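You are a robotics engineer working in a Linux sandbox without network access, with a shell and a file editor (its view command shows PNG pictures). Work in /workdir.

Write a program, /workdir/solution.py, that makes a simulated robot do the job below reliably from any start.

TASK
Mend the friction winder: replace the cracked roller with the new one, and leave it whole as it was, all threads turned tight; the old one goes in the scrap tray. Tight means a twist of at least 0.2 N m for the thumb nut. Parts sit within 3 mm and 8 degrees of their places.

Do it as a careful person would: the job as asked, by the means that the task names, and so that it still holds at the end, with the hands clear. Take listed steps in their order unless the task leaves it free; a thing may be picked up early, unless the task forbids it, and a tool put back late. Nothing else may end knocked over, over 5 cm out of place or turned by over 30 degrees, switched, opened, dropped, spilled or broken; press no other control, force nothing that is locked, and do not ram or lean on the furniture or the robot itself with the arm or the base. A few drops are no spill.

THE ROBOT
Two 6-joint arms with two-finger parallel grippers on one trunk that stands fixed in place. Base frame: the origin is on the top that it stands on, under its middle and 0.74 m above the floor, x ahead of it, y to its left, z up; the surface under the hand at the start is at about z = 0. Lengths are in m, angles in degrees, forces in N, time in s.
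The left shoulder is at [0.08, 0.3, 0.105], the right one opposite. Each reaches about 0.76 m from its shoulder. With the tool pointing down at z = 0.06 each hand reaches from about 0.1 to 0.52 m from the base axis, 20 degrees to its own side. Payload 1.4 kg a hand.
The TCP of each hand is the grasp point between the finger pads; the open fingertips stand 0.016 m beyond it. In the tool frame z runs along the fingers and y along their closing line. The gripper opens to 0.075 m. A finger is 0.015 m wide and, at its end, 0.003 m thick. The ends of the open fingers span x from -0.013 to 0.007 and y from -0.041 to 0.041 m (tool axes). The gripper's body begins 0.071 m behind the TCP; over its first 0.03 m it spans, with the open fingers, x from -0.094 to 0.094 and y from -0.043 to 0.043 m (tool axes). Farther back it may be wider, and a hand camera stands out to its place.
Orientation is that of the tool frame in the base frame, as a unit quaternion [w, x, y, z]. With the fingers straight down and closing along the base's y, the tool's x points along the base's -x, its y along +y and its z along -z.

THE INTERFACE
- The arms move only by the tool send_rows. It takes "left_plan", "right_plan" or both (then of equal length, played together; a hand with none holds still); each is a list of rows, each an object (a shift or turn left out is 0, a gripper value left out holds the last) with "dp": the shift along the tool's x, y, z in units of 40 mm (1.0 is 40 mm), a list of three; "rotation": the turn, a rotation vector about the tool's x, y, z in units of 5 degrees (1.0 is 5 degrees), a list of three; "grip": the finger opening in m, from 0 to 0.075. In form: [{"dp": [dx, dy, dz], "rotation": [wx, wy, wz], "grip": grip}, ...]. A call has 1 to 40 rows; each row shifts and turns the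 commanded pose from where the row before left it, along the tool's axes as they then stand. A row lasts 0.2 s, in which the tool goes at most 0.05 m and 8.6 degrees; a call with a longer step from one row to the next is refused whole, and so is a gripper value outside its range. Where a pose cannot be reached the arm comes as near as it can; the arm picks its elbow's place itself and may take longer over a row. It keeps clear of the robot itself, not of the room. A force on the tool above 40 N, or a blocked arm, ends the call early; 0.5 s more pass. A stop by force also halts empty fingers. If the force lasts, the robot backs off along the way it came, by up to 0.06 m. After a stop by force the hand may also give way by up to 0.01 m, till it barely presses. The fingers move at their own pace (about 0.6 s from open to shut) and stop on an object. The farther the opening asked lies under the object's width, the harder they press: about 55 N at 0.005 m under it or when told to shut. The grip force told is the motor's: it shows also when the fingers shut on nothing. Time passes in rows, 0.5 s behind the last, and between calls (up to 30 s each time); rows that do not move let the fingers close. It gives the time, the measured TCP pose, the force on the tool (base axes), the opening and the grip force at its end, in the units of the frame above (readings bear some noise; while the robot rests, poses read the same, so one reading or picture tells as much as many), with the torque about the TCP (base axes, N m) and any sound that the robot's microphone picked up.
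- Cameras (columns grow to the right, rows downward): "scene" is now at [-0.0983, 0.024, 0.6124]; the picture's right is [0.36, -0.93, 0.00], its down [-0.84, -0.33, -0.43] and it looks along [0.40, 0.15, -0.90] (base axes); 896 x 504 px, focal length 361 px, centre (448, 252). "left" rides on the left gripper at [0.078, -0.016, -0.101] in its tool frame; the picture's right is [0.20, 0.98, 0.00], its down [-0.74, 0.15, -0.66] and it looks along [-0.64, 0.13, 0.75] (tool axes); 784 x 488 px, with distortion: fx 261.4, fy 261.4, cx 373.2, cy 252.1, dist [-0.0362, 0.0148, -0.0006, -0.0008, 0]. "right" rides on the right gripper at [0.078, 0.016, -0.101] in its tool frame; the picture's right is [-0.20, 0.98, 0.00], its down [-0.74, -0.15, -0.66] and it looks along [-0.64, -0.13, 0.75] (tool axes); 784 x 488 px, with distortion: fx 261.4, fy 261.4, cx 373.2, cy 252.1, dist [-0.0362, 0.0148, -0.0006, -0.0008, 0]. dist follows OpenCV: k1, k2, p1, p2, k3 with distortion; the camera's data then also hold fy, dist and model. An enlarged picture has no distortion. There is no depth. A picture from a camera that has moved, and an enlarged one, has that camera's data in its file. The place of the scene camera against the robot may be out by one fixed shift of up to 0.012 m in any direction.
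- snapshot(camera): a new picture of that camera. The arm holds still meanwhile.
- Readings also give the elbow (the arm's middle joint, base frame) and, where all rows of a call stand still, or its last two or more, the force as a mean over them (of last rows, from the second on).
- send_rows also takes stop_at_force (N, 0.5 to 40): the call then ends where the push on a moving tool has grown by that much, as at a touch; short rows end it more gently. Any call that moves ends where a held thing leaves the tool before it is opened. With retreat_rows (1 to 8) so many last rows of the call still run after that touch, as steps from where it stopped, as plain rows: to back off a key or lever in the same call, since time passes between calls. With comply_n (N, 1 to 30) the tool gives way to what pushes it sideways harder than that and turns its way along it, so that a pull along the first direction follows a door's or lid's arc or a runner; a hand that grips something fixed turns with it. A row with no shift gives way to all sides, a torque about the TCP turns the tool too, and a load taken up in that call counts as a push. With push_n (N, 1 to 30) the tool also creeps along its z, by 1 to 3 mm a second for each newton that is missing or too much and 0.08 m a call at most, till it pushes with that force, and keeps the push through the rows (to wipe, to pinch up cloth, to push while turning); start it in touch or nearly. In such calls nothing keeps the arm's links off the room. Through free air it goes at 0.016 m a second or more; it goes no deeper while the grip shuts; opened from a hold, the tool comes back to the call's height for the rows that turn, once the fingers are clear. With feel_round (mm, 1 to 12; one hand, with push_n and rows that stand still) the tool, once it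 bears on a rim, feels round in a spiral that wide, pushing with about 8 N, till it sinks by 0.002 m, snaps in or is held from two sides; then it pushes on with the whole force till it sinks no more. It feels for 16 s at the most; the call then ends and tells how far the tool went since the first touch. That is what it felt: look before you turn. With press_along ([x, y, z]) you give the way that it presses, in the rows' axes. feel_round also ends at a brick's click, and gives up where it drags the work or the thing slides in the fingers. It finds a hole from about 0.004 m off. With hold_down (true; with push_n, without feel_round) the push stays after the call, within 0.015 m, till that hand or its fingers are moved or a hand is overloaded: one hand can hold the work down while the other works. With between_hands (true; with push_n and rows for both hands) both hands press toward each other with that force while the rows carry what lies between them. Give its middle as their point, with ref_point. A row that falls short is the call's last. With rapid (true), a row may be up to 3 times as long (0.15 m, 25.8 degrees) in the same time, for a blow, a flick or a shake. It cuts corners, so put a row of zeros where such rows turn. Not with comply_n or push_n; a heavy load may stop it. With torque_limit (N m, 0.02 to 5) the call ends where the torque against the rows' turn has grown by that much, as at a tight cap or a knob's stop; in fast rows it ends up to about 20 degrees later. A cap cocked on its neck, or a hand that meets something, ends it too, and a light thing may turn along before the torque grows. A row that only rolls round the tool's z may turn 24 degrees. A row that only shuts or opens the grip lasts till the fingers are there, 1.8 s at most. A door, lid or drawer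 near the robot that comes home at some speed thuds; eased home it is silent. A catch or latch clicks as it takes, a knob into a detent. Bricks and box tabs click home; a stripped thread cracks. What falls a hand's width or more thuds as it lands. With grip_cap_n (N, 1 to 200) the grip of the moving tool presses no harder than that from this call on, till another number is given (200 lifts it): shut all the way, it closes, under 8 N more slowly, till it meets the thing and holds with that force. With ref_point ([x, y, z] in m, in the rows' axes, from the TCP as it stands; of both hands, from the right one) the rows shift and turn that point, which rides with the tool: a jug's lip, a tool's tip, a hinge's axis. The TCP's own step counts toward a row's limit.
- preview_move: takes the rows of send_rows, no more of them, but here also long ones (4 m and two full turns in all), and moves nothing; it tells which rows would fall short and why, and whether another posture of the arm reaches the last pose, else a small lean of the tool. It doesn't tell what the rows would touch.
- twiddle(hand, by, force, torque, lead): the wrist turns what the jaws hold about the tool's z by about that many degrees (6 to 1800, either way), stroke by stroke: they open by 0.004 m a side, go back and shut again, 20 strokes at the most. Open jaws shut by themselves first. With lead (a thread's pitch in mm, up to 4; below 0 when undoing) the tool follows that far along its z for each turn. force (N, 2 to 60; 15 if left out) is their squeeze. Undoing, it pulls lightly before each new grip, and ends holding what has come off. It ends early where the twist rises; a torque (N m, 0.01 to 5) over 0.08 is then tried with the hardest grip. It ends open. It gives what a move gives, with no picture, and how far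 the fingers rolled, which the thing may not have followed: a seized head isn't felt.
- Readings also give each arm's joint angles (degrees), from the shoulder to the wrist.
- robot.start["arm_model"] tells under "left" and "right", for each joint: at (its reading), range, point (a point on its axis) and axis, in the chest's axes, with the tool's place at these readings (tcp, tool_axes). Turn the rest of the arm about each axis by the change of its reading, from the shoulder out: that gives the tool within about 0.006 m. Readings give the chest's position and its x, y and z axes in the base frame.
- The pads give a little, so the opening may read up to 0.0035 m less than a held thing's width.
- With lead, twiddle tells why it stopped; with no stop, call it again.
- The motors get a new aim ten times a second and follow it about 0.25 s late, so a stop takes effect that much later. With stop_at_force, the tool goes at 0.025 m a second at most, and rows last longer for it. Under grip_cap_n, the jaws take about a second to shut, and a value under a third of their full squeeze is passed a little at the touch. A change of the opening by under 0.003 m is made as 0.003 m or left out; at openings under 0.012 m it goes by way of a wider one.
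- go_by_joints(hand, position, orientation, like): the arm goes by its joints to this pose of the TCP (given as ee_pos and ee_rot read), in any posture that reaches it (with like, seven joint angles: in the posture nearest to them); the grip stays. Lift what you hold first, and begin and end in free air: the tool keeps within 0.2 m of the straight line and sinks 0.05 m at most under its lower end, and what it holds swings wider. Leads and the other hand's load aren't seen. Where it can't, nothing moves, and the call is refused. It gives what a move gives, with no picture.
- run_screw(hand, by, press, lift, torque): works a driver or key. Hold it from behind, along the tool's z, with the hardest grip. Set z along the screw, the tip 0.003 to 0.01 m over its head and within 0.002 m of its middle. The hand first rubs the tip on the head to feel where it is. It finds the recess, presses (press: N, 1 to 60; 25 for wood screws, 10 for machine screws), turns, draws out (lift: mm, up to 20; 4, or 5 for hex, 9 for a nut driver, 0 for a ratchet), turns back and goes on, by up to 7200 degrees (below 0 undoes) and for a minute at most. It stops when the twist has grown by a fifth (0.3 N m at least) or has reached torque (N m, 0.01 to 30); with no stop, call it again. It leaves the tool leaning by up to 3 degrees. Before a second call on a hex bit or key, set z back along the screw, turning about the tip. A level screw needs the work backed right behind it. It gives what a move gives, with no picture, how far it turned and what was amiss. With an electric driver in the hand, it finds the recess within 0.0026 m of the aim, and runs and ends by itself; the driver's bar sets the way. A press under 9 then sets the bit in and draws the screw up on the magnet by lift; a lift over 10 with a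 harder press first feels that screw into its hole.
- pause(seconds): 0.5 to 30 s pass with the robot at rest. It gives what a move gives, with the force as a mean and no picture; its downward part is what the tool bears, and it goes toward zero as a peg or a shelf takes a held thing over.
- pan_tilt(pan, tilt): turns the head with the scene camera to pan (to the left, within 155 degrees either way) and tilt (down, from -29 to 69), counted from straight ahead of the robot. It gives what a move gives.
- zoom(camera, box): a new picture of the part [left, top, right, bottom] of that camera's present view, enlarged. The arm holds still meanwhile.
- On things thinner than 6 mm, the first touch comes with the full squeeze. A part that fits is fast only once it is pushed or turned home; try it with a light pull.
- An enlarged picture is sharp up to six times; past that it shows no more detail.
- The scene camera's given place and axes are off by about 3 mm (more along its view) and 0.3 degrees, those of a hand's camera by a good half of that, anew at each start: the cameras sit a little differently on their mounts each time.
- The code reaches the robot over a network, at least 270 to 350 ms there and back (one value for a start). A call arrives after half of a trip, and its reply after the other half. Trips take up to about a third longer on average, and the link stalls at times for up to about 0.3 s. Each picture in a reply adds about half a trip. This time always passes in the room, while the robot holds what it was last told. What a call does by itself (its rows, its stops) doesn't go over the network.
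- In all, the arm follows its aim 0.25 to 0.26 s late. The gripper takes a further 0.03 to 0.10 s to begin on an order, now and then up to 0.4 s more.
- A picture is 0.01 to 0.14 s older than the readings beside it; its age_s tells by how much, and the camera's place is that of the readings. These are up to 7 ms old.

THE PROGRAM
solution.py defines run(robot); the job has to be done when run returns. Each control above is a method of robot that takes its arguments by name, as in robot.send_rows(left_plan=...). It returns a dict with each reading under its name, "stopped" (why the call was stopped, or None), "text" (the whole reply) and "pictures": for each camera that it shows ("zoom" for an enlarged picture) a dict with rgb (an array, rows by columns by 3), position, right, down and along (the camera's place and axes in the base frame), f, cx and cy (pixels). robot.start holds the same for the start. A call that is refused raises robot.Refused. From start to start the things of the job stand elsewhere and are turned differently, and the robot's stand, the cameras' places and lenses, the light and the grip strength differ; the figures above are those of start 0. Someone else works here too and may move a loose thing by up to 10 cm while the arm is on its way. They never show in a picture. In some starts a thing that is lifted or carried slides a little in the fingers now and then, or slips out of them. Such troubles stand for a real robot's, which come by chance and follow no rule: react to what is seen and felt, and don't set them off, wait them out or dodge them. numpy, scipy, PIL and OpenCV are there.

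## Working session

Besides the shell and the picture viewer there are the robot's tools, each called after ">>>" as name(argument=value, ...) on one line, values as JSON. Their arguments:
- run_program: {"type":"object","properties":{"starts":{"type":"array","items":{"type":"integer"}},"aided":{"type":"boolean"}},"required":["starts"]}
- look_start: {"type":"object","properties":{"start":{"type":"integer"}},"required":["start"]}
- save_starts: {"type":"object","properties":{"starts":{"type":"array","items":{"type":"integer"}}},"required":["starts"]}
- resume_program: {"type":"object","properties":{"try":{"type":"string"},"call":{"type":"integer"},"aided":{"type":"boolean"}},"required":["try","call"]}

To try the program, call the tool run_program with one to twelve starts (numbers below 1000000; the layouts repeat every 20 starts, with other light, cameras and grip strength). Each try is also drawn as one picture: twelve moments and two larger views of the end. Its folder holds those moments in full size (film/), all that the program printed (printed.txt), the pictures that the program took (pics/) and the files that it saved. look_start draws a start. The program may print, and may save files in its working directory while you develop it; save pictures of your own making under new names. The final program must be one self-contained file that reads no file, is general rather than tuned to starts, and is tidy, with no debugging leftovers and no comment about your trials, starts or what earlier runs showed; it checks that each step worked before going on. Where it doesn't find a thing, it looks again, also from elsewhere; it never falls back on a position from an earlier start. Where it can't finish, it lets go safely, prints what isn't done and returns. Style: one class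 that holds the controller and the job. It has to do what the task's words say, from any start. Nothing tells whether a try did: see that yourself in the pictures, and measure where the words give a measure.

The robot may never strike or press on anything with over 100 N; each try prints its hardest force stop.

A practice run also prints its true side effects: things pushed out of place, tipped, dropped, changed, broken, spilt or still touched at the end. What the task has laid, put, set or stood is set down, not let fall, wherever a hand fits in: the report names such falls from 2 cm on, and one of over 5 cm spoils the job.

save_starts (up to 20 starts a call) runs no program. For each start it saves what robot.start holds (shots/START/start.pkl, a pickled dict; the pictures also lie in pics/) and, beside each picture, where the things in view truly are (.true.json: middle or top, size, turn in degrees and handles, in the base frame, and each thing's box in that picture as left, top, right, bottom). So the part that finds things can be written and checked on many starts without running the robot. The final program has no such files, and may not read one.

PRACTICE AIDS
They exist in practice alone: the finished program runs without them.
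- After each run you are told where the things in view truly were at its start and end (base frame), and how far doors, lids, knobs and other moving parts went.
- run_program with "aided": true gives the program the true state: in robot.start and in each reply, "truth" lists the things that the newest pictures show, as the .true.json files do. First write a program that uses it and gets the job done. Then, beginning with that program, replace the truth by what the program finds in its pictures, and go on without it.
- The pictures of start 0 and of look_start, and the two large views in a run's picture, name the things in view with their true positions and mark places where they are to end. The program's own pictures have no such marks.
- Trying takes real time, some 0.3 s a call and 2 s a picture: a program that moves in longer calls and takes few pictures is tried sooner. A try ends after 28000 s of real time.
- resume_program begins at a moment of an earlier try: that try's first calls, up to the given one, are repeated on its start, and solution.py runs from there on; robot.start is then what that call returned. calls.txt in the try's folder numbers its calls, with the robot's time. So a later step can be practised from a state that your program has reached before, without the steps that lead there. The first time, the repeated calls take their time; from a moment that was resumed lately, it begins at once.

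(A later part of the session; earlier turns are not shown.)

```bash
        whole = self.robot.start["pictures"][camera]
        size = np.array(whole["rgb"].shape[1::-1])
        low, high = 0 * size, size
        if points is not None:
            at = self.head_error @ self.head if camera == "scene" else self.true_pose() @ self.hand.mount
            spots = np.clip(pixels(SimpleNamespace(pose=at, f=whole["f"], centre=(whole["cx"], whole["cy"])), points), 0, size)
            half = np.minimum(np.maximum(np.ptp(spots, axis=0) / 2 + margin, size * least / size[0] / 2), size / 2)
            middle = np.clip((spots.min(0) + spots.max(0)) / 2, half, size - half)
            low, high = middle - half, middle + half
        shot = self.robot.zoom(camera=camera, box=[int(value) for value in (*low, *high)])["pictures"]["zoom"]
        view = SimpleNamespace(size=shot["rgb"].shape[1::-1], f=shot["f"], centre=np.array([shot["cx"], shot["cy"]]),
                               smooth=cv2.GaussianBlur(shot["rgb"].astype(np.float32), (0, 0), 0.8))
        if camera == "scene":
            self.head = self.camera_pose(shot)
            view.pose, view.gripper = self.head_error @ self.head, []
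        else:
            view.reading = self.camera_pose(shot) @ inv(self.hand.stated_mount)
            self.put_camera(view, self.true_pose(view.reading))
        return view

    def put_camera(self, view, tool):
        """Sets the hand's pose in one of its pictures, and with it that of what it holds."""
        view.tool, view.pose = tool, tool @ self.hand.mount
        view.gripper = [SimpleNamespace(shape=gripper_shape(round(self.hand.width)), pose=tool, margin=-0.8)]
        if self.held:
            self.held.pose = tool @ self.held.in_hand

    def hiding(self, view, things):
        """All else that may hide the things in a picture."""
        return view.gripper + [part for part in self.parts.values()
                               if part.state != "lost" and not any(part is thing for thing in things)]

    def find_fingers(self):
        """Measures where the hand's camera sits against the fingers."""
        hand, form = self.hand, gripper_shape(self.hand.width)
        view = self.picture(hand.name, place(self.true_pose(), np.vstack(form.hulls[2::2])), 35)
        fit = search(view, [SimpleNamespace(shape=form, pose=view.tool)], [], view.tool,
                     np.array([2.5, 2.5, 2.5, 0.1, 0.1, 0.1]), draws=2000)
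        if fit.score > 0.4:
            hand.mount = inv(pose(fit.change[:3], fit.change[3:])) @ hand.mount
        return fit.score > 0.4

    def take_bearings(self, rough=False):
        """Looks at the winder with the hand's camera and corrects the arm's model by it."""
        fixed = [part for part in self.parts.values() if part.state == "seated"]
        view = self.picture(self.hand.name, np.vstack([place(part.pose, part.shape.corners) for part in fixed]),
                            40 if rough else 8, 330)
        others = self.hiding(view, fixed)
        if rough:
            fit = search(view, fixed, others, view.tool, np.array([9, 9, 7, 3, 3, 3.0]), blur=9, draws=30000)
        else:
            fit = align(view, fixed, others, view.tool, np.array([2, 2, 2, 0.7, 0.7, 0.7]))
            if fit.score < 0.6:
                fit = search(view, fixed, others, view.tool, np.array([4, 4, 3, 1, 1, 1.5]))
        if fit.score > 0.5 and fit.count > 250:
            self.put_camera(view, inv(fit.motion) @ view.tool)
            self.learn(view.reading, view.tool)
            return True
        return False

    def locate(self, part, spread=(4, 4, 1.5, 1, 1, 3)):
        """Looks for a part with the hand's camera near where it is expected."""
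        view = self.picture(self.hand.name, place(part.pose, part.shape.corners), 45)
        pivot = pose(place(part.pose, part.contact))
        fit = search(view, [part], self.hiding(view, [part]), pivot, np.array(spread, float), draws=4000)
        if fit.score > 0.5:
            part.pose = fit.motion @ part.pose
        return fit.score > 0.5

    def check_grasp(self):
        """Measures how the held part sits in the fingers. Returns how far it is from where it was thought."""
        part = self.held
        view = self.picture(self.hand.name, place(self.true_pose() @ part.in_hand, part.shape.corners), 25, 260)
        others, pivot = self.hiding(view, [part]), view.tool @ pose((0, 0, 11))
        fit = align(view, [part], others, pivot, np.array([1.2, 0.8, 0.8, 0.7, 1.2, 0.7]))
        if fit.score < 0.65:
            wider = search(view, [part], others, pivot, np.array([4, 1, 4, 1.5, 8, 1.5]))
            fit = wider if wider.score > fit.score + 0.08 else fit
        if fit.score > 0.4:
            part.pose = fit.motion @ part.pose
            part.in_hand = inv(view.tool) @ part.pose
        return norm(fit.change)

    def survey(self):
        """Finds the winder, the scrap tray and the bare table with the scene camera."""
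        for pan, tilt in ((20, 55), (0, 62), (35, 48), (-20, 55)):
            self.read(self.robot.pan_tilt(pan=pan, tilt=tilt))
            view = self.picture("scene")
            if (self.parts or self.find_winder(view)) and self.find_tray(view):
                break
        else:
            raise RuntimeError("the winder and the scrap tray weren't both found")
        view.pose = self.head_error @ self.head
        red, blue, green = np.abs(tints(view))
        taken = cv2.morphologyEx(1 - ((red < 0.09) & (blue < 0.15) & (green < 0.5)).astype(np.uint8),
                                 cv2.MORPH_OPEN, np.ones((3, 3)))
        self.bare = CELL * cv2.distanceTransform(np.pad(1 - taken, 1), cv2.DIST_L2, 5)[1:-1, 1:-1]
        labels = cv2.connectedComponents(taken * (TABLE[..., 0] > self.winder[0, 3] + 80) * np.isfinite(red))[1]
        tall = np.isin(labels, labels[-1][labels[-1] > 0]).astype(np.uint8)
        rim = TABLE[tall > cv2.erode(tall, np.ones((3, 3)))][::3]
        self.walls = np.vstack([rim + (0, 0, height) for height in range(0, 200, 10)])

    def find_winder(self, overview):
        """Finds the winder by its teal plate, and fits the whole of it to an enlarged picture."""
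        red, blue, _ = tints(overview, 12)
        for patch in patches((red < -0.36) & (blue < 0.45), 50, 4000)[:3]:
            view = self.picture("scene", place(patch.pose, BASE.corners * 1.25))
            fits = []
            for guess in (patch.pose, patch.pose @ pose(turn=(0, 0, 180))):
                things = [SimpleNamespace(shape=known["shape"], pose=guess @ known["seat"])
                          for name, known in KINDS.items() if name != "new roller"]
                fit = search(view, things, [], guess, np.array([6, 8, 7, 0.3, 0.3, 3]), keep=3)
                fits.append((fit.score, fit.motion @ guess))
            score, found = max(fits, key=lambda entry: entry[0])
            if score > 0.6:
                self.winder = upright((*found[:2, 3], 0), heading(found))
                self.head_error = self.winder @ inv(found)
                overview.pose = self.head_error @ self.head
                for name, known in KINDS.items():
                    seat = self.winder @ known["seat"]
                    self.parts[name] = SimpleNamespace(**{**known, "name": name, "seat": seat, "pose": seat,
                                                          "state": "lost" if name == "new roller" else "seated"})
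                return True
        return False

    def find_tray(self, view):
        """Finds the scrap tray, the one large red thing."""
        red, blue, _ = tints(view, 16)
        for patch in patches((red > 0.35) & (blue > 0.08), 30, 4000):
            if 85 < patch.sides[0] < 135 and 105 < patch.sides[1] < 155:
                self.parts["scrap tray"] = SimpleNamespace(name="scrap tray", shape=TRAY, pose=patch.pose, state="loose")
                return True
        return False

EOF
cat > src/f_job.py <<'EOF'
    # ------------------------------------------------------------ taking hold and letting go

    @staticmethod
    def grasp_of(part, spin, tilt):
        """A tool pose in the part's axes that has the fingertips at its contact point."""
        return downward(part.contact, spin, tilt) @ pose((0, 0, -11))

    def seats(self, part):
        """The poses in which the part may sit on the winder."""
        turns = range(0, 360, 15) if len(part.spins) > 2 else [0]
        return [part.seat @ pose(turn=(0, 0, angle)) for angle in turns]

    def choose_grasp(self, part, goals):
        """The most upright grasp that leaves the hand room, both where the part is and at one of the goals."""
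        obstacles, width = self.obstacles(part), part.width + OPENING
        bearing = self.bearing(part.pose)
        best = 0.2, None
        for extra in (0, 10, -10, 20, 30):
            grasps = [self.grasp_of(part, spin, part.tilt + extra) for spin in part.spins]
            for grasp in sorted(grasps, key=lambda grasp: abs(wrapped(heading(part.pose @ grasp) - bearing))):
                merit = self.ease(part.pose @ grasp, width, obstacles, part.rise + 10 if part.state == "seated" else 15)
                if goals and merit > best[0]:
                    merit = min(merit, self.choose_goal(part, inv(grasp), goals, part.rise + 10)[0])
                if merit >= 1:
                    return grasp
                best = max(best, (merit, grasp), key=lambda entry: entry[0])
        if best[1] is None:
            raise RuntimeError(f"the hand can't get at the {part.name}")
        return best[1]

    def choose_goal(self, part, in_hand, goals, rise, obstacles=None):
        """The ease and the pose of the goal at which the hand, holding the part so, is best off."""
        obstacles, best = obstacles or self.obstacles(part), (-99, None)
        for goal in sorted(goals, key=lambda goal: abs(wrapped(heading(goal @ inv(in_hand)) - self.bearing(goal)))):
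            merit = self.ease(goal @ inv(in_hand), part.width + OPENING, obstacles, rise)
            best = max(best, (merit, goal), key=lambda entry: entry[0])
            if merit >= 1:
                break
        return best

    def bearing(self, at):
        reach = at[:2, 3] - self.hand.points[0, :2]
        return np.degrees(np.arctan2(reach[1], reach[0]))

    def hover(self, part, tool):
        """The tool's pose raised till the fingertips are above the part."""
        return self.lifted(tool, max(tool[2, 3] + 25, place(part.pose, part.shape.corners)[:, 2].max() + 28))

    def reach_for(self, part, grasp):
        """Puts the open fingers round the part."""
        self.travel(self.hover(part, part.pose @ grasp), part.width + OPENING)
        seen = self.take_bearings()
        if part.state == "seated" and not seen:
            raise RuntimeError("the winder isn't where it was")
        if part.state != "seated" and not self.locate(part):
            raise LookupError(f"the {part.name} isn't where it was")
        self.move(self.hover(part, part.pose @ grasp), raised(part.pose @ grasp, 8), stride=12.0)
        self.settle(part.pose @ grasp, 1.0)

    def close_on(self, part):
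        self.grip(0)
        if abs(self.hand.width - part.width) > 4:
            self.grip(part.width + OPENING)
            raise LookupError(f"the fingers didn't get the {part.name}")
        part.in_hand = inv(self.true_pose()) @ part.pose
        part.in_hand[1, 3] -= place(part.in_hand, part.contact)[1]
        part.state, self.held = "held", part

    def let_go(self, state):
        """Takes the strain off the held part and opens the fingers."""
        part, tool = self.held, self.true_pose()
        part.pose, part.state, self.held = tool @ part.in_hand, state, None
        self.strain(tool)
        self.grip(part.width + OPENING)

    def back_off(self, part):
        self.move(raised(self.true_pose(), 12), self.hover(part, self.true_pose()), stride=12.0)

    def lower(self, target, push=5.5):
        """Lets the tool down to target till it presses by push (mm of lag). Returns how far short it stays."""
        aim = self.true_pose()[2, 3] - target[2, 3]
        while aim > -push - 3 and self.lag()[2] > -push:
            aim -= 4
            self.strain(raised(target, aim), stride=2.0)
        return self.true_pose()[2, 3] - target[2, 3]

    def draw_off(self, part):
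        """Draws the held part straight up till it is clear of its peg."""
        seated = part.seat @ pose(turn=(0, 0, heading(self.true_pose() @ part.in_hand) - heading(part.seat))) @ inv(part.in_hand)
        aim = self.true_pose()[2, 3] - seated[2, 3]
        while self.true_pose()[2, 3] - seated[2, 3] < part.rise + 5:
            if self.lag()[2] > 34:
                self.strain(seated)
                raise RuntimeError(f"the {part.name} doesn't come off")
            aim += 5
            self.strain(raised(seated, aim), stride=2.5)
        self.move(self.true_pose())

    # ------------------------------------------------------------ the nuts

    def stroke_ends(self, nut):
        """The tool's least and greatest yaw between which it can turn the nut."""
        middle = 15 * round(self.bearing(nut.seat) / 15)
        ends = [middle, middle]
        for _ in range(6):
            for end, step in enumerate((-15, 15)):
                tool = upright(nut.seat[:3, 3]) @ self.grasp_of(nut, ends[end] + step, 0)
                if min(self.room(tool), self.room(raised(tool, nut.rise + 8))) > 1.5:
                    ends[end] += step
        if ends[1] - ends[0] < 45:
            raise RuntimeError(f"the {nut.name} is out of reach")
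        return ends

    def winding(self, nut, tool, angle, step=8.0, lead=True):
        """The tool's poses as it turns by angle about the nut's stud, following the thread."""
        axis = pose(nut.seat[:3, 3])
        return [axis @ upright((0, 0, lead * PITCH * turn / 360), turn) @ inv(axis) @ tool
                for turn in np.linspace(0, angle, 1 + int(np.ceil(abs(angle) / step)))[1:]]

    def comes_off(self):
        """Tries the held nut with a light pull; if it is fast, the hand goes back."""
        tool = self.true_pose()
        self.strain(raised(tool, 9))
        if self.true_pose()[2, 3] > tool[2, 3] + 3:
            return True
        self.strain(tool)
        return False

    def regrip(self, nut, yaw, height):
        """Opens, swings the hand to this yaw and takes the nut anew, which stands so high over its seat."""
        self.let_go("turning")
        nut.pose = raised(nut.seat, height)
        tool = upright(nut.pose[:3, 3]) @ self.grasp_of(nut, yaw, 0)
        path = self.winding(nut, tool, yaw + wrapped(heading(self.true_pose()) - self.bearing(nut.seat))
                            - wrapped(yaw - self.bearing(nut.seat)) - yaw, 15.0, False)
        self.send([self.chain(self.angles_for(at))[0] for at in path[::-1] + [tool] * 2], rapid=True)
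        self.hand.command = self.hand.reading
        self.take_bearings()
        self.settle(tool, 1.1)
        self.close_on(nut)

    def unscrew(self, nut):
        low, high = self.stroke_ends(nut)
        self.reach_for(nut, pose(turn=(0, 0, -heading(nut.pose))) @ self.grasp_of(nut, low, 0))
        self.close_on(nut)
        height = max(0.0, nut.pose[2, 3] - nut.seat[2, 3])
        for _ in range(int(12 * 360 / (high - low))):
            self.strain(*self.winding(nut, self.true_pose(), high - low))
            height = min(height + PITCH * (high - low) / 360, THREAD)
            if height > THREAD / 2 and self.comes_off():
                return
            self.regrip(nut, low, height)
        raise RuntimeError(f"the {nut.name} doesn't come off")

    def screw_on(self, nut):
        low, high = self.stroke_ends(nut)
        for _ in range(4):
            turn = high - heading(nut.seat @ inv(nut.in_hand))
            self.put_on(nut, nut.seat @ pose(turn=(0, 0, turn)), THREAD + 3)
            self.strain(*self.winding(nut, raised(self.true_pose(), -5), low - high))
            if not self.comes_off():
                break
        else:
            raise RuntimeError(f"the {nut.name} doesn't take its thread")
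        height, running = THREAD - PITCH * (high - low) / 360, []
        for _ in range(int(12 * 360 / (high - low))):
            self.regrip(nut, high, height)
            if self.strain(*self.winding(nut, self.true_pose(), low - high), torque_limit=0.22):
                if self.tighten(nut, low, np.median(running or [0.05])):
                    return
            else:
                running.append(self.hand.twist)
            height = max(height - PITCH * (high - low) / 360, 0)
        raise RuntimeError(f"the {nut.name} doesn't come tight")

    def tighten(self, nut, low, running):
        """Turns the nut on in small steps, as far as yaw low, till its twist is well over what is asked."""
        firm = 0
        for tool in self.winding(nut, self.true_pose(), min(wrapped(low - 5 - heading(self.true_pose()), 400), -3), 2.5):
            self.strain(tool)
            firm += self.hand.twist - running > TWIST
            if firm == 2:
                return True
        return False

    # ------------------------------------------------------------ the steps

    def fetch(self, part, goals=()):
        """Gets the part into the hand, off the winder or off the table."""
        if part.shape is NUT and part.state != "loose":
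            self.unscrew(part)
            self.draw_off(part)
            return
        seated = part.state == "seated"
        self.reach_for(part, self.choose_grasp(part, goals))
        self.close_on(part)
        if seated:
            self.draw_off(part)
        else:
            self.move(raised(self.true_pose(), 15), stride=8.0)

    def spots(self, part, obstacles):
        """Places of bare table, the nearest first, each with the poses in which the part fits there."""
        points = TABLE[::7, ::7][self.bare[::7, ::7] > 24]
        turns = [upright((0, 0, 0), yaw) @ part.rest for yaw in range(0, 360, 15)]
        outline = part.shape.cloud[::4]
        for point in points[np.argsort(norm(points - part.seat[:3, 3], axis=1))]:
            poses = [pose(point) @ turn for turn in turns]
            poses = [at for at in poses if self.bare[cells(place(at, outline))].min() > 14]
            poses = [at for at in poses if self.gap(obstacles, place(at, outline)) > 28]
            if poses:
                yield poses

    def park(self, part):
        """Takes the part off the winder and sets it down on bare table."""
        self.fetch(part)
        self.check_grasp()
        obstacles, best = self.obstacles(), (0.2, None)
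        for poses in islice(self.spots(part, obstacles), 120):
            best = max(best, self.choose_goal(part, part.in_hand, poses, 30, obstacles), key=lambda entry: entry[0])
            if best[0] >= 1:
                break
        if best[1] is None:
            raise RuntimeError(f"there is no place to put the {part.name}")
        self.travel(raised(best[1] @ inv(part.in_hand), 16))
        self.check_grasp()
        self.set_down(part, best[1])

    def set_down(self, part, goal):
        self.settle(raised(goal @ inv(part.in_hand), 7), 2.0)
        if self.lower(goal @ inv(part.in_hand), 4.0) > 8:
            raise RuntimeError(f"something lies where the {part.name} was to go")
        self.let_go("loose")
        part.pose = raised(part.pose, goal[2, 3] - part.pose[2, 3])
        self.back_off(part)
        self.locate(part)

    def scrap(self, roller):
        """Takes the cracked roller off its pin and lays it in the scrap tray."""
        self.fetch(roller)
        self.check_grasp()
        tray = self.parts["scrap tray"]
        for height in (75, 50):
            tool = self.lifted(downward(tray.pose[:3, 3], self.bearing(tray.pose)), height + 25)
            self.travel(tool)
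            self.find_tray(self.picture(self.hand.name))
            tray = self.parts["scrap tray"]
        tool = self.lifted(downward(tray.pose[:3, 3], self.bearing(tray.pose)), 40)
        lying = place(tool @ roller.in_hand, roller.shape.corners)
        goal = pose((*(tray.pose[:2, 3] - lying[:, :2].mean(0)), TRAY_FLOOR - lying[:, 2].min())) @ tool @ roller.in_hand
        self.move(self.lifted(goal @ inv(roller.in_hand), 70))
        self.set_down(roller, goal)

    def put_on(self, part, goal, within):
        """Lowers the held part over its peg till it stands within so much of goal."""
        self.travel(raised(goal @ inv(part.in_hand), part.rise + 9))
        for _ in range(8):
            self.take_bearings()
            self.check_grasp()
            tool = goal @ inv(part.in_hand)
            self.settle(raised(tool, part.rise + 3), 0.6)
            if self.lower(tool) < within:
                return
            self.move(raised(self.true_pose(), 3), raised(tool, part.rise + 6), stride=4.0)
        raise RuntimeError(f"the {part.name} doesn't go on")

    def fit(self, part):
        """Puts the part in its place on the winder and makes it fast."""
        self.fetch(part, self.seats(part))
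        self.check_grasp()
        if part.shape is NUT:
            self.screw_on(part)
        else:
            goal = self.choose_goal(part, part.in_hand, self.seats(part), part.rise + 10)[1]
            pushed = part.shape in (CONE, CRANK)
            self.put_on(part, goal, part.rise - 4 if pushed else 2.5)
            if pushed:
                self.lower(goal @ inv(part.in_hand), 32)
        self.let_go("turning")
        self.back_off(part)
        self.take_bearings()
        part.pose = part.seat
        self.locate(part, (1, 1, 3, 1, 1, 3))
        part.pose, part.state = part.seat, "seated"

    def calibrate(self):
        """Learns the hand's camera and the arm's errors from a few looks at the winder."""
        for number, (shift, turn) in enumerate((((25, 110), -25), ((0, 60), 10), ((0, 0), -45))):
            at = pose(self.winder[:3, 3] + (*shift, 0))
            self.travel(self.lifted(downward(at[:3, 3], self.bearing(at) + turn), 170), 50)
            if number == 0:
                self.find_fingers()
            self.take_bearings(rough=number < 2)

    def prepare(self):
        for name in ("right", "left"):
            self.hand = self.hands[name]
            self.withdraw()
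        self.survey()
        self.calibrate()

EOF
python3 - <<'EOF'
s=open('/workdir/src/a_geom.py').read()
s=s.replace("from functools import cache\n","from functools import cache\nfrom itertools import islice\n")
open('/workdir/src/a_geom.py','w').write(s)
s=open('/workdir/src/b_parts.py').read()
s=s.replace("TRAY_FLOOR = 4.0\n",'''TRAY_FLOOR = 4.0
STAND = np.vstack([place(pose((x, y, z)), shape(turned([(0, radius), (50, radius)])).cloud)
                   for x, y, radius, top in ((10, 0, 50, 350), (60, 300, 45, 100), (60, -300, 45, 100))
                   for z in range(0, top, 50)])
PITCH, THREAD = 1.0, 6.0
TWIST = 0.36
OPENING = 15.0
''')
open('/workdir/src/b_parts.py','w').write(s)
EOF
cat > src/z_dev.py <<'EOF'


# ======== development only
import pickle, os, time, traceback
np.set_printoptions(precision=2, suppress=True, linewidth=220)
class Counter:
    def __init__(s, robot): s._r = robot; s.n = 0; s.start = robot.start; s.Refused = robot.Refused; s.truth = robot.start.get('truth'); s.last = None
    def __getattr__(s, name):
        f = getattr(s._r, name)
        def g(**kw):
            r = f(**kw); s.n += 1; s.last = r
            if r.get('truth'): s.truth = r['truth']
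            return r
        return g
LOG = []
def _wrap(name):
    f = globals()[name]
    def g(view, *a, **k):
        _wrap.depth += 1
        try: r = f(view, *a, **k)
        finally: _wrap.depth -= 1
        if _wrap.depth == 0: LOG.append((name[0], getattr(view, 'index', -1), r))
        return r
    globals()[name] = g
_wrap.depth = 0; _wrap('align'); _wrap('search')
TRUE = {'cone': 'yarn cone', 'crank': 'winder crank', 'crank-end nut': 'thumb nut', 'cone-end nut': 'thumb nut', 'bar': 'bridge bar', 'base': 'winder base', 'wheel': 'drive wheel'}
def say(*a):
    with open('log.txt', 'a') as f: print(*a, file=f)
class Dev(Mender):
    def __init__(s, robot):
        s.views = []; s.depth = 0
        super().__init__(Counter(robot))
    def picture(s, camera, *a, **k):
        v = super().picture(camera, *a, **k); v.index = len(s.views)
        cv2.imwrite('v%03d.png' % v.index, s.robot.last['pictures']['zoom']['rgb'][:, :, ::-1])
        d = {k: x for k, x in vars(v).items() if k not in ('smooth', 'gripper')}
        s.views.append(dict(d, camera=camera, call=s.robot.n, width=s.hand.width, mount=s.hand.mount, angles=s.hand.angles, truth=s.robot.truth, held=s.held and s.held.name, winder=s.winder,
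                            parts={n: (p.state, p.pose, getattr(p, 'in_hand', None)) for n, p in s.parts.items()}))
        return v
    def dump(s): pickle.dump(s.views, open('views.pkl', 'wb'))
    def checkpoint(s, name):
        st = {k: v for k, v in vars(s).items() if k not in ('robot', 'views')}
        st['parts'] = {n: SimpleNamespace(**{k: x for k, x in vars(p).items() if k != 'shape'}) for n, p in s.parts.items()}; st['held'] = s.held and s.held.name
        pickle.dump((st, {k: v for k, v in s.robot.start.items()}, s.robot.n), open('cp_%s.pkl' % name.replace(' ', '_'), 'wb')); say('CHECKPOINT', name, s.robot.n); s.dump()
    @classmethod
    def restore(cls, robot, path):
        st, start, n = pickle.load(open(path, 'rb')); s = cls.__new__(cls); vars(s).update(st); s.views = []
        for k, p in s.parts.items():
            if k in KINDS: vars(p).update({**KINDS[k], 'seat': s.winder @ KINDS[k]['seat']})
            else: p.shape = TRAY
        s.held = s.held and s.parts[s.held]
        s.robot = Counter(robot); s.robot.start = start; s.robot.n = n
        return s
    def things(s):
        t = s.robot.truth or []; return t['things'] if isinstance(t, dict) else t
    def true(s, name):
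        return [(np.array(o['centre']) * 1000, o['yaw'], o['tilt']) for o in s.things() if o['name'] == TRUE.get(name, name)]
    def against(s, part):
        """estimate minus truth, both against the winder"""
        b = s.true('base'); t = s.true(part.name)
        if b: s.last_base = b
        b = getattr(s, 'last_base', None)
        if not (b and t): return ''
        W = upright((*b[0][0][:2], 0), b[0][1] + 90); c = part.shape.corners; mid = place(inv(s.winder) @ part.pose, (c.min(0) + c.max(0)) / 2)
        e = min(t, key=lambda o: norm(place(inv(W), o[0]) - mid))
        return 'est %s lean %.1f err %s true tilt %s' % (mid.round(1), lean(part.pose), (mid - place(inv(W), e[0])).round(1), e[2])
    def extra(s):
        return [l for l in s.reply['text'].split('\n') if not l.startswith(('clock', 'left_', 'right_', 'chest', 'head', 'left joints allow', 'right joints allow'))] or ''
    def send(s, commands, grip=None, **k):
        try: return super().send(commands, grip, **k)
        finally:
            h = s.hand; t = inv(s.winder) @ s.true_pose(); r = s.reply
            say('      . %d t%.0f n%d' % (s.robot.n, r['clock'], len(commands)), t[:3, 3].round(1), 'y%.1f l%.1f' % (heading(t), 180 - lean(t)), 'lag', s.lag().round(1), 'Fz %.0f Tz %.2f w%.1f' % (r[h.name + '_ft_force'][2], h.twist, h.width), s.extra())
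def _trace(name):
    f = getattr(Mender, name)
    def g(s, *a, **k):
        names = [x.name for x in a if hasattr(x, 'name')]; del LOG[:]; looks = name in ('take_bearings', 'locate', 'check_grasp', 'find_fingers', 'find_winder', 'find_tray')
        if not looks: say(' ' * s.depth + name, *names)
        s.depth += 1; t0 = time.time()
        try: r = f(s, *a, **k)
        finally: s.depth -= 1
        if looks:
            part = s.held if name == 'check_grasp' else a[0] if name == 'locate' else None
            say(' ' * s.depth + name, *names, r if isinstance(r, bool) else '', *['%s v%d %.2f n%d %s' % (n, i, x.score, x.count, x.change.round(1)) for n, i, x in LOG], s.against(part) if part else '')
            if s.views: s.views[-1]['fits'] = [(n, x) for n, i, x in LOG]; s.views[-1]['what'] = (name, part and part.name)
        return r
    setattr(Dev, name, g)
for _n in ('take_bearings locate check_grasp find_fingers find_winder find_tray survey reach_for draw_off unscrew screw_on tighten park scrap set_down put_on fit lower comes_off recover seek hold_winder').split():
    if hasattr(Mender, _n): _trace(_n)
EOF
cat > dev/y1.py <<'EOF'
def run(robot):
    m=Dev(robot)
    try: body(m)
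    except Exception: say(traceback.format_exc()); print(traceback.format_exc()[-300:])
    finally: m.dump()
def body(m):
    m.prepare(); m.checkpoint('cal')
    say(m.winder[:3,3],heading(m.winder),m.true('base'),m.parts['scrap tray'].pose[:3,3],m.true('scrap tray'),m.hand.errors)
    for n in ('cone','crank'):
        m.park(m.parts[n]); m.checkpoint('off '+n)
EOF
dev/mk.sh y1; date
```

```text
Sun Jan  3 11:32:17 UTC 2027
```

>>> run_program(starts=[0], aided=true)

```text
start 0: the program ran to its end; ended at 100 s after 61 calls; force stops 0; side effects: none; picture: runs/016_start0/film.png
truly, at the start (base frame, m): drive wheel middle [0.27, 0.17, 0.04], turned -90.0 degrees; new roller middle [0.205, 0.355, 0.015], turned -102.0 degrees; bridge bar middle [0.27, 0.14, 0.044], turned -90.0 degrees; thumb nut middle [0.27, 0.242, 0.056], turned -90.0 degrees; thumb nut middle [0.27, 0.038, 0.056], turned -90.0 degrees; winder crank middle [0.27, 0.184, 0.077], turned -90.0 degrees; yarn cone middle [0.27, 0.096, 0.086], turned -90.0 degrees; winder scrap top [0.236, -0.122, 0.004], turned -67.0 degrees; yellow t-shirt middle [0.428, -0.386, 0.032], its own corners (two of the hem, then the upper outer ends) [[0.349, -0.39, 0.001], [0.421, -0.382, 0.001], [0.477, -0.484, 0.001], [0.373, -0.309, 0.001]], the middle of its top edge [0.512, -0.408, 0.005], 20% lying open; leaflet middle [0.53, 0.368, 0.133], turned -90.0 degrees; winder base middle [0.27, 0.14, 0.032], turned -90.0 degrees; spares tray middle [0.205, 0.355, 0.006], turned -102.0 degrees; scrap tray middle [0.236, -0.122, 0.014], turned -67.0 degrees
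truly, at the end (base frame, m): drive wheel middle [0.268, 0.167, 0.04], turned -89.0 degrees; new roller middle [0.205, 0.355, 0.015], turned -102.0 degrees; bridge bar middle [0.269, 0.137, 0.044], turned -89.0 degrees; thumb nut middle [0.27, 0.035, 0.056], turned -89.0 degrees; winder crank middle [0.166, 0.201, 0.022], turned -91.0 degrees; yarn cone middle [0.151, 0.102, 0.037], turned -105.0 degrees; cracked roller middle [0.27, 0.093, 0.025], turned -89.0 degrees; winder scrap top [0.236, -0.122, 0.004], turned -67.0 degrees; winder base middle [0.269, 0.137, 0.032], turned -89.0 degrees; spares tray middle [0.205, 0.355, 0.006], turned -102.0 degrees; scrap tray middle [0.236, -0.122, 0.014], turned -67.0 degrees; yellow t-shirt middle [0.428, -0.386, 0.032], its own corners (two of the hem, then the upper outer ends) [[0.349, -0.39, 0.001], [0.421, -0.382, 0.001], [0.477, -0.484, 0.001], [0.373, -0.309, 0.001]], the middle of its top edge [0.512, -0.408, 0.005], 20% lying open; leaflet middle [0.53, 0.368, 0.133], turned -90.0 degrees
```

```bash
cd /workdir; cut -c1-250 runs/016*/log.txt | sed 's/  */ /g'
```

```text
 . 1 t1 n2 [ 397.3 -297.8 170.1] y-0.1 l8.2 lag [ 0.9 1. 2.8 -0. -0.6 0. ] Fz -0 Tz 0.02 w75.1 
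 . 2 t6 n18 [ 122.6 -530.7 170. ] y-75.2 l0.8 lag [-2.7 0.7 -0. 0.1 0.8 0.2] Fz 1 Tz -0.03 w75.1 
 . 3 t7 n2 [398.4 296.3 165.6] y-0.3 l8.1 lag [-0.6 0. 2.7 0. -0.6 0.1] Fz -2 Tz -0.03 w75.1 
 . 4 t11 n18 [120.7 531.8 168.2] y74.8 l0.7 lag [-0.8 -1.8 1.8 -0.1 0.7 0.2] Fz 1 Tz 0.00 w75.1 
survey
 find_winder True s v1 0.50 n1580 [-0.8 2.8 -1.9 -0.1 0.2 0. ] s v1 0.91 n1592 [ 0.6 -2.8 -1.7 0.1 -0.2 0. ] 
 find_tray True 
 . 8 t22 n29 [ 25.9 109.4 171.1] y-36.3 l0.2 lag [-0.9 0.6 -1.1 0.2 -0.1 -0.8] Fz 1 Tz 0.01 w50.0 
find_fingers True s v2 0.85 n137 [-1.7 -1. 0.3 -0.1 -0. 0. ] 
take_bearings True s v3 0.81 n1542 [-8.9 5.9 -0.8 -2. 0.3 -1.6] 
 . 11 t27 n5 [ -2.4 60.8 170.5] y-16.5 l0.2 lag [ 2.5 -0.7 -0.5 -0.1 -0.2 0.2] Fz 1 Tz -0.03 w50.0 
take_bearings True s v4 0.86 n1487 [ 0.4 -0.6 -0.1 0.1 -0.2 -0. ] 
 . 13 t33 n14 [ -0.4 0.3 169.3] y-83.4 l0.2 lag [ 0.4 -0.3 0.7 -0.2 0.1 -0.1] Fz -3 Tz 0.02 w50.0 
take_bearings True a v5 0.86 n1294 [ 2.5 1.2 -0.9 -0.2 -0.3 0.1] 
CHECKPOINT cal 14
[258.62 142.18 0. ] 0.03123788005135078 [(array([270., 140., 32.]), -90.0, 0)] [ 230.42 -118.25 0. ] [(array([ 236., -122., 14.]), -67.0, 0)] [-0.59 0.32 0.06 0.45 -2.12 -2.53 -8.62 3.23 0.56 0.09 -0.35 0.37 -1.26 0.32 0.01 0.04 
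park cone
 reach_for cone
 . 15 t36 n9 [ 0.9 -44.8 151.6] y-45.3 l0.4 lag [-0.9 1.3 -0.6 0.3 0.3 0.3] Fz 2 Tz -0.01 w52.9 
 take_bearings True a v6 0.83 n1313 [ 0.4 -0.5 -0.7 0.1 -0.1 -0.1] 
 . 17 t39 n5 [ -0.2 -43.7 113.6] y-45.1 l0.4 lag [ 0.2 0.2 -0.6 -0.3 -0.4 0.1] Fz 2 Tz -0.02 w52.9 
 . 18 t40 n3 [ -0.2 -43.4 103.7] y-45.0 l0.4 lag [ 0.2 -0.1 1.3 -0.3 -0.2 -0. ] Fz 2 Tz -0.01 w52.9 
 . 19 t42 n2 [ -0. -42.9 103.7] y-45.0 l0.4 lag [-0.2 -0.5 0. 0.1 -0.1 -0. ] Fz 1 Tz 0.01 w37.0 
 draw_off cone
 . 20 t43 n3 [ -0.4 -42.8 104.3] y-45.0 l0.6 lag [ 0.1 -0.3 4.4 -0.2 -0.1 -0. ] Fz -2 Tz 0.02 w37.0 
 . 21 t44 n2 [ -0.5 -42.4 104.6] y-45.0 l0.9 lag [ 0.3 -0.7 9.1 -0.4 -0.3 -0. ] Fz -8 Tz 0.03 w37.0 
 . 22 t46 n3 [ -0.9 -42.2 104.9] y-45.0 l0.9 lag [ 0.7 -0.8 13.8 -0.4 -0.3 -0. ] Fz -14 Tz 0.01 w37.0 
 . 23 t47 n3 [ -0.9 -42.5 117.5] y-45.0 l0.3 lag [ 0.6 -0.6 6.2 0. 0.1 0. ] Fz -3 Tz -0.03 w37.0 ['heard: pop']
 . 24 t49 n3 [ 0.4 -42.8 126.9] y-45.0 l0.1 lag [-0.7 -0.4 1.8 0.2 0.3 0. ] Fz -2 Tz -0.01 w37.0 
 . 25 t50 n1 [ 1.6 -42.8 126.4] y-44.9 l0.4 lag [-1.2 0. 0.5 0.3 0.2 -0.1] Fz 0 Tz 0.03 w37.0 
 check_grasp a v7 0.86 n228 [-0.4 -0. 0.4 0.1 -0.5 0. ] est [ 2.1 -43.4 108.4] lean 1.2 err [ 1.1 0.6 -0.6] true tilt 1
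 . 27 t53 n10 [-119.3 -38.8 74.2] y-59.7 l0.5 lag [ 0.3 -0.7 -3.1 0.4 0.2 -0.3] Fz 3 Tz 0.03 w37.0 
 check_grasp a v8 0.86 n228 [-0. 0. -0. -0. -0. -0.] est [-119.7 -38.9 56.7] lean 0.4 err [-0.7 -0.9 -0.3] true tilt 0
 set_down cone
 . 29 t55 n4 [-119.5 -39.4 62. ] y-60.2 l1.2 lag [ 0.5 -0. 0.1 -0.3 -0.1 0.2] Fz -1 Tz 0.08 w37.0 
 lower
 . 30 t57 n3 [-118.3 -39.9 58.3] y-60.1 l1.0 lag [-0.7 0.4 -0.3 -0.1 0.1 0. ] Fz 0 Tz 0.05 w37.0 
 . 31 t58 n2 [-119.1 -39.4 54.9] y-60.1 l1.0 lag [ 0.1 -0.1 -0.9 -0.1 0.1 0. ] Fz 1 Tz -0.03 w37.0 
 . 32 t59 n2 [-118.9 -39.5 54.6] y-60.1 l1.0 lag [-0.1 -0. -4.6 -0.1 0.1 0. ] Fz 3 Tz 0.03 w37.0 
 . 33 t61 n2 [-119.1 -39.3 54.9] y-60.1 l1.0 lag [ 0.2 -0.2 -0.3 0. -0. 0. ] Fz 1 Tz 0.05 w37.0 
 . 34 t62 n2 [-119. -39.3 54.8] y-60.1 l1.0 lag [ 0.1 -0.2 -0.2 0. -0. 0. ] Fz 0 Tz 0.00 w51.8 
 . 35 t64 n5 [-119. -38.9 98. ] y-60.1 l1.3 lag [ 0. -0.3 4. -0.3 -0.2 -0. ] Fz -2 Tz 0.00 w51.8 
 locate cone True s v9 0.85 n260 [-0.2 1.2 0.3 -0. 0. 0. ] est [-118.7 -38.9 37.3] lean 0.0 err [ 0.3 -0.9 0.3] true tilt 0
CHECKPOINT off cone 36
park crank
 reach_for crank
 . 37 t68 n9 [ -1.9 25.2 133.6] y-89.9 l14.6 lag [ 2. 2. -2.6 0.4 0.1 -0.1] Fz 0 Tz 0.02 w40.0 
 take_bearings True a v10 0.90 n1379 [ 2. 0.2 0.8 0.2 0.4 -0.1] 
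 . 39 t70 n6 [ 2. 28.2 85. ] y-90.3 l14.8 lag [-2. -1. -2.4 0.2 0.1 0.3] Fz 1 Tz 0.02 w40.0 
 . 40 t72 n3 [-0.2 28.4 73.7] y-90.0 l15.2 lag [ 0.2 -1.2 0.9 -0.2 -0.3 -0. ] Fz -1 Tz -0.01 w40.0 
 . 41 t73 n1 [-0.4 27.9 74. ] y-90.1 l15.4 lag [ 0.4 -0.7 0.6 -0.4 0. 0.1] Fz -2 Tz -0.01 w40.0 
 . 42 t74 n2 [-0.2 27.7 74. ] y-90.2 l15.2 lag [-0.2 0.2 0. 0.2 -0. 0.1] Fz 1 Tz -0.01 w25.1 
 draw_off crank
 . 43 t76 n3 [-0.3 27.6 74.5] y-90.0 l15.2 lag [ 0.3 0.1 4.5 0. 0. -0.2] Fz -2 Tz -0.03 w25.1 
 . 44 t77 n2 [-0.2 27.8 79.1] y-90.0 l15.3 lag [ 0.2 -0.1 4.9 -0.1 -0.1 -0.2] Fz -2 Tz 0.01 w25.1 
 . 45 t78 n2 [-0.4 27.5 83.7] y-90.0 l15.3 lag [ 0.4 0.2 5.3 -0.1 -0.1 -0.2] Fz -2 Tz 0.00 w25.1 
 . 46 t80 n2 [-0.5 27.5 84.1] y-90.0 l15.3 lag [ 0.5 0.2 9.9 -0.1 -0.1 -0.2] Fz -6 Tz -0.04 w25.1 
 . 47 t81 n2 [-0.4 27.6 84.2] y-90.0 l15.4 lag [ 0.4 0.1 14.8 -0.2 -0.3 -0.2] Fz -12 Tz -0.05 w25.1 
 . 48 t82 n2 [-1. 25. 85.6] y-89.5 l14.7 lag [ 1.1 2.7 18.4 0.6 -0.5 -0.6] Fz -15 Tz -0.03 w25.1 
 . 49 t83 n2 [ 0.8 22.9 106.2] y-89.4 l13.9 lag [-0.7 4.8 2.9 1.4 0.5 -0.7] Fz -0 Tz 0.01 w25.1 ['heard: pop']
 . 50 t84 n1 [ 1. 22.5 105.6] y-89.1 l13.6 lag [-0.1 0.4 0.6 0.3 -0. -0.3] Fz -2 Tz 0.07 w25.1 
 check_grasp a v11 0.56 n108 [-1.4 -0.3 -1.1 -0. 0.1 -0.8] s v11 0.60 n105 [-0.5 -0.7 -2. 2. 1.8 -0.7] est [ 0.3 37.3 108.6] lean 1.7 err [-2.4 -2.7 0.6] true tilt 1
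 . 52 t88 n9 [-103.4 42.9 44.3] y-91.2 l18.8 lag [-1. -0.6 -0.6 -0.1 0.4 0.3] Fz 1 Tz 0.07 w25.1 
 check_grasp a v12 0.58 n108 [ 0. 0.1 -0.4 0.2 -0.2 -0.3] s v12 0.60 n106 [ 1.1 -0.4 -1.3 1.7 1.8 -0.2] est [-103.7 57.7 39.1] lean 34.0 err [-2.8 -7.1 1.1] true tilt 33
 set_down crank
 . 54 t90 n3 [-103.7 42.3 34. ] y-91.2 l18.8 lag [-0.7 -0.2 0.3 0.1 0.1 0. ] Fz 1 Tz -0.02 w25.1 
 lower
 . 55 t92 n3 [-104. 42.4 30.4] y-91.2 l18.9 lag [-0.4 -0.3 -0.4 0.2 0.2 0.1] Fz 0 Tz -0.04 w25.1 
 . 56 t93 n2 [-104.4 42.4 27.9] y-91.2 l18.8 lag [-0. -0.3 -1.9 0.1 0.1 0. ] Fz 6 Tz -0.02 w25.1 
 . 57 t94 n2 [-104.4 42.3 27.8] y-91.2 l18.8 lag [-0.1 -0.2 -5.8 0.1 0.1 0. ] Fz 8 Tz -0.03 w25.1 
 . 58 t96 n2 [-104.2 42.5 28. ] y-91.0 l18.8 lag [-0.2 -0.2 -0.2 0. -0. -0.2] Fz 2 Tz 0.00 w25.1 
 . 59 t97 n2 [-104.7 42.2 28.1] y-91.0 l18.8 lag [ 0.3 0.1 -0.3 0. -0. -0.2] Fz 2 Tz -0.02 w40.0 
 . 60 t99 n5 [-106.1 42.8 61.6] y-91.0 l18.7 lag [ 1.4 -0.5 2.7 -0.1 -0.1 0. ] Fz -2 Tz 0.02 w40.0 
 locate crank True s v13 0.63 n129 [ 0. 1.6 1. 0.9 -0.5 -1.4] est [-104.1 58. 23.4] lean 33.1 err [-2.2 -7.8 1.4] true tilt 34
CHECKPOINT off crank 61
```

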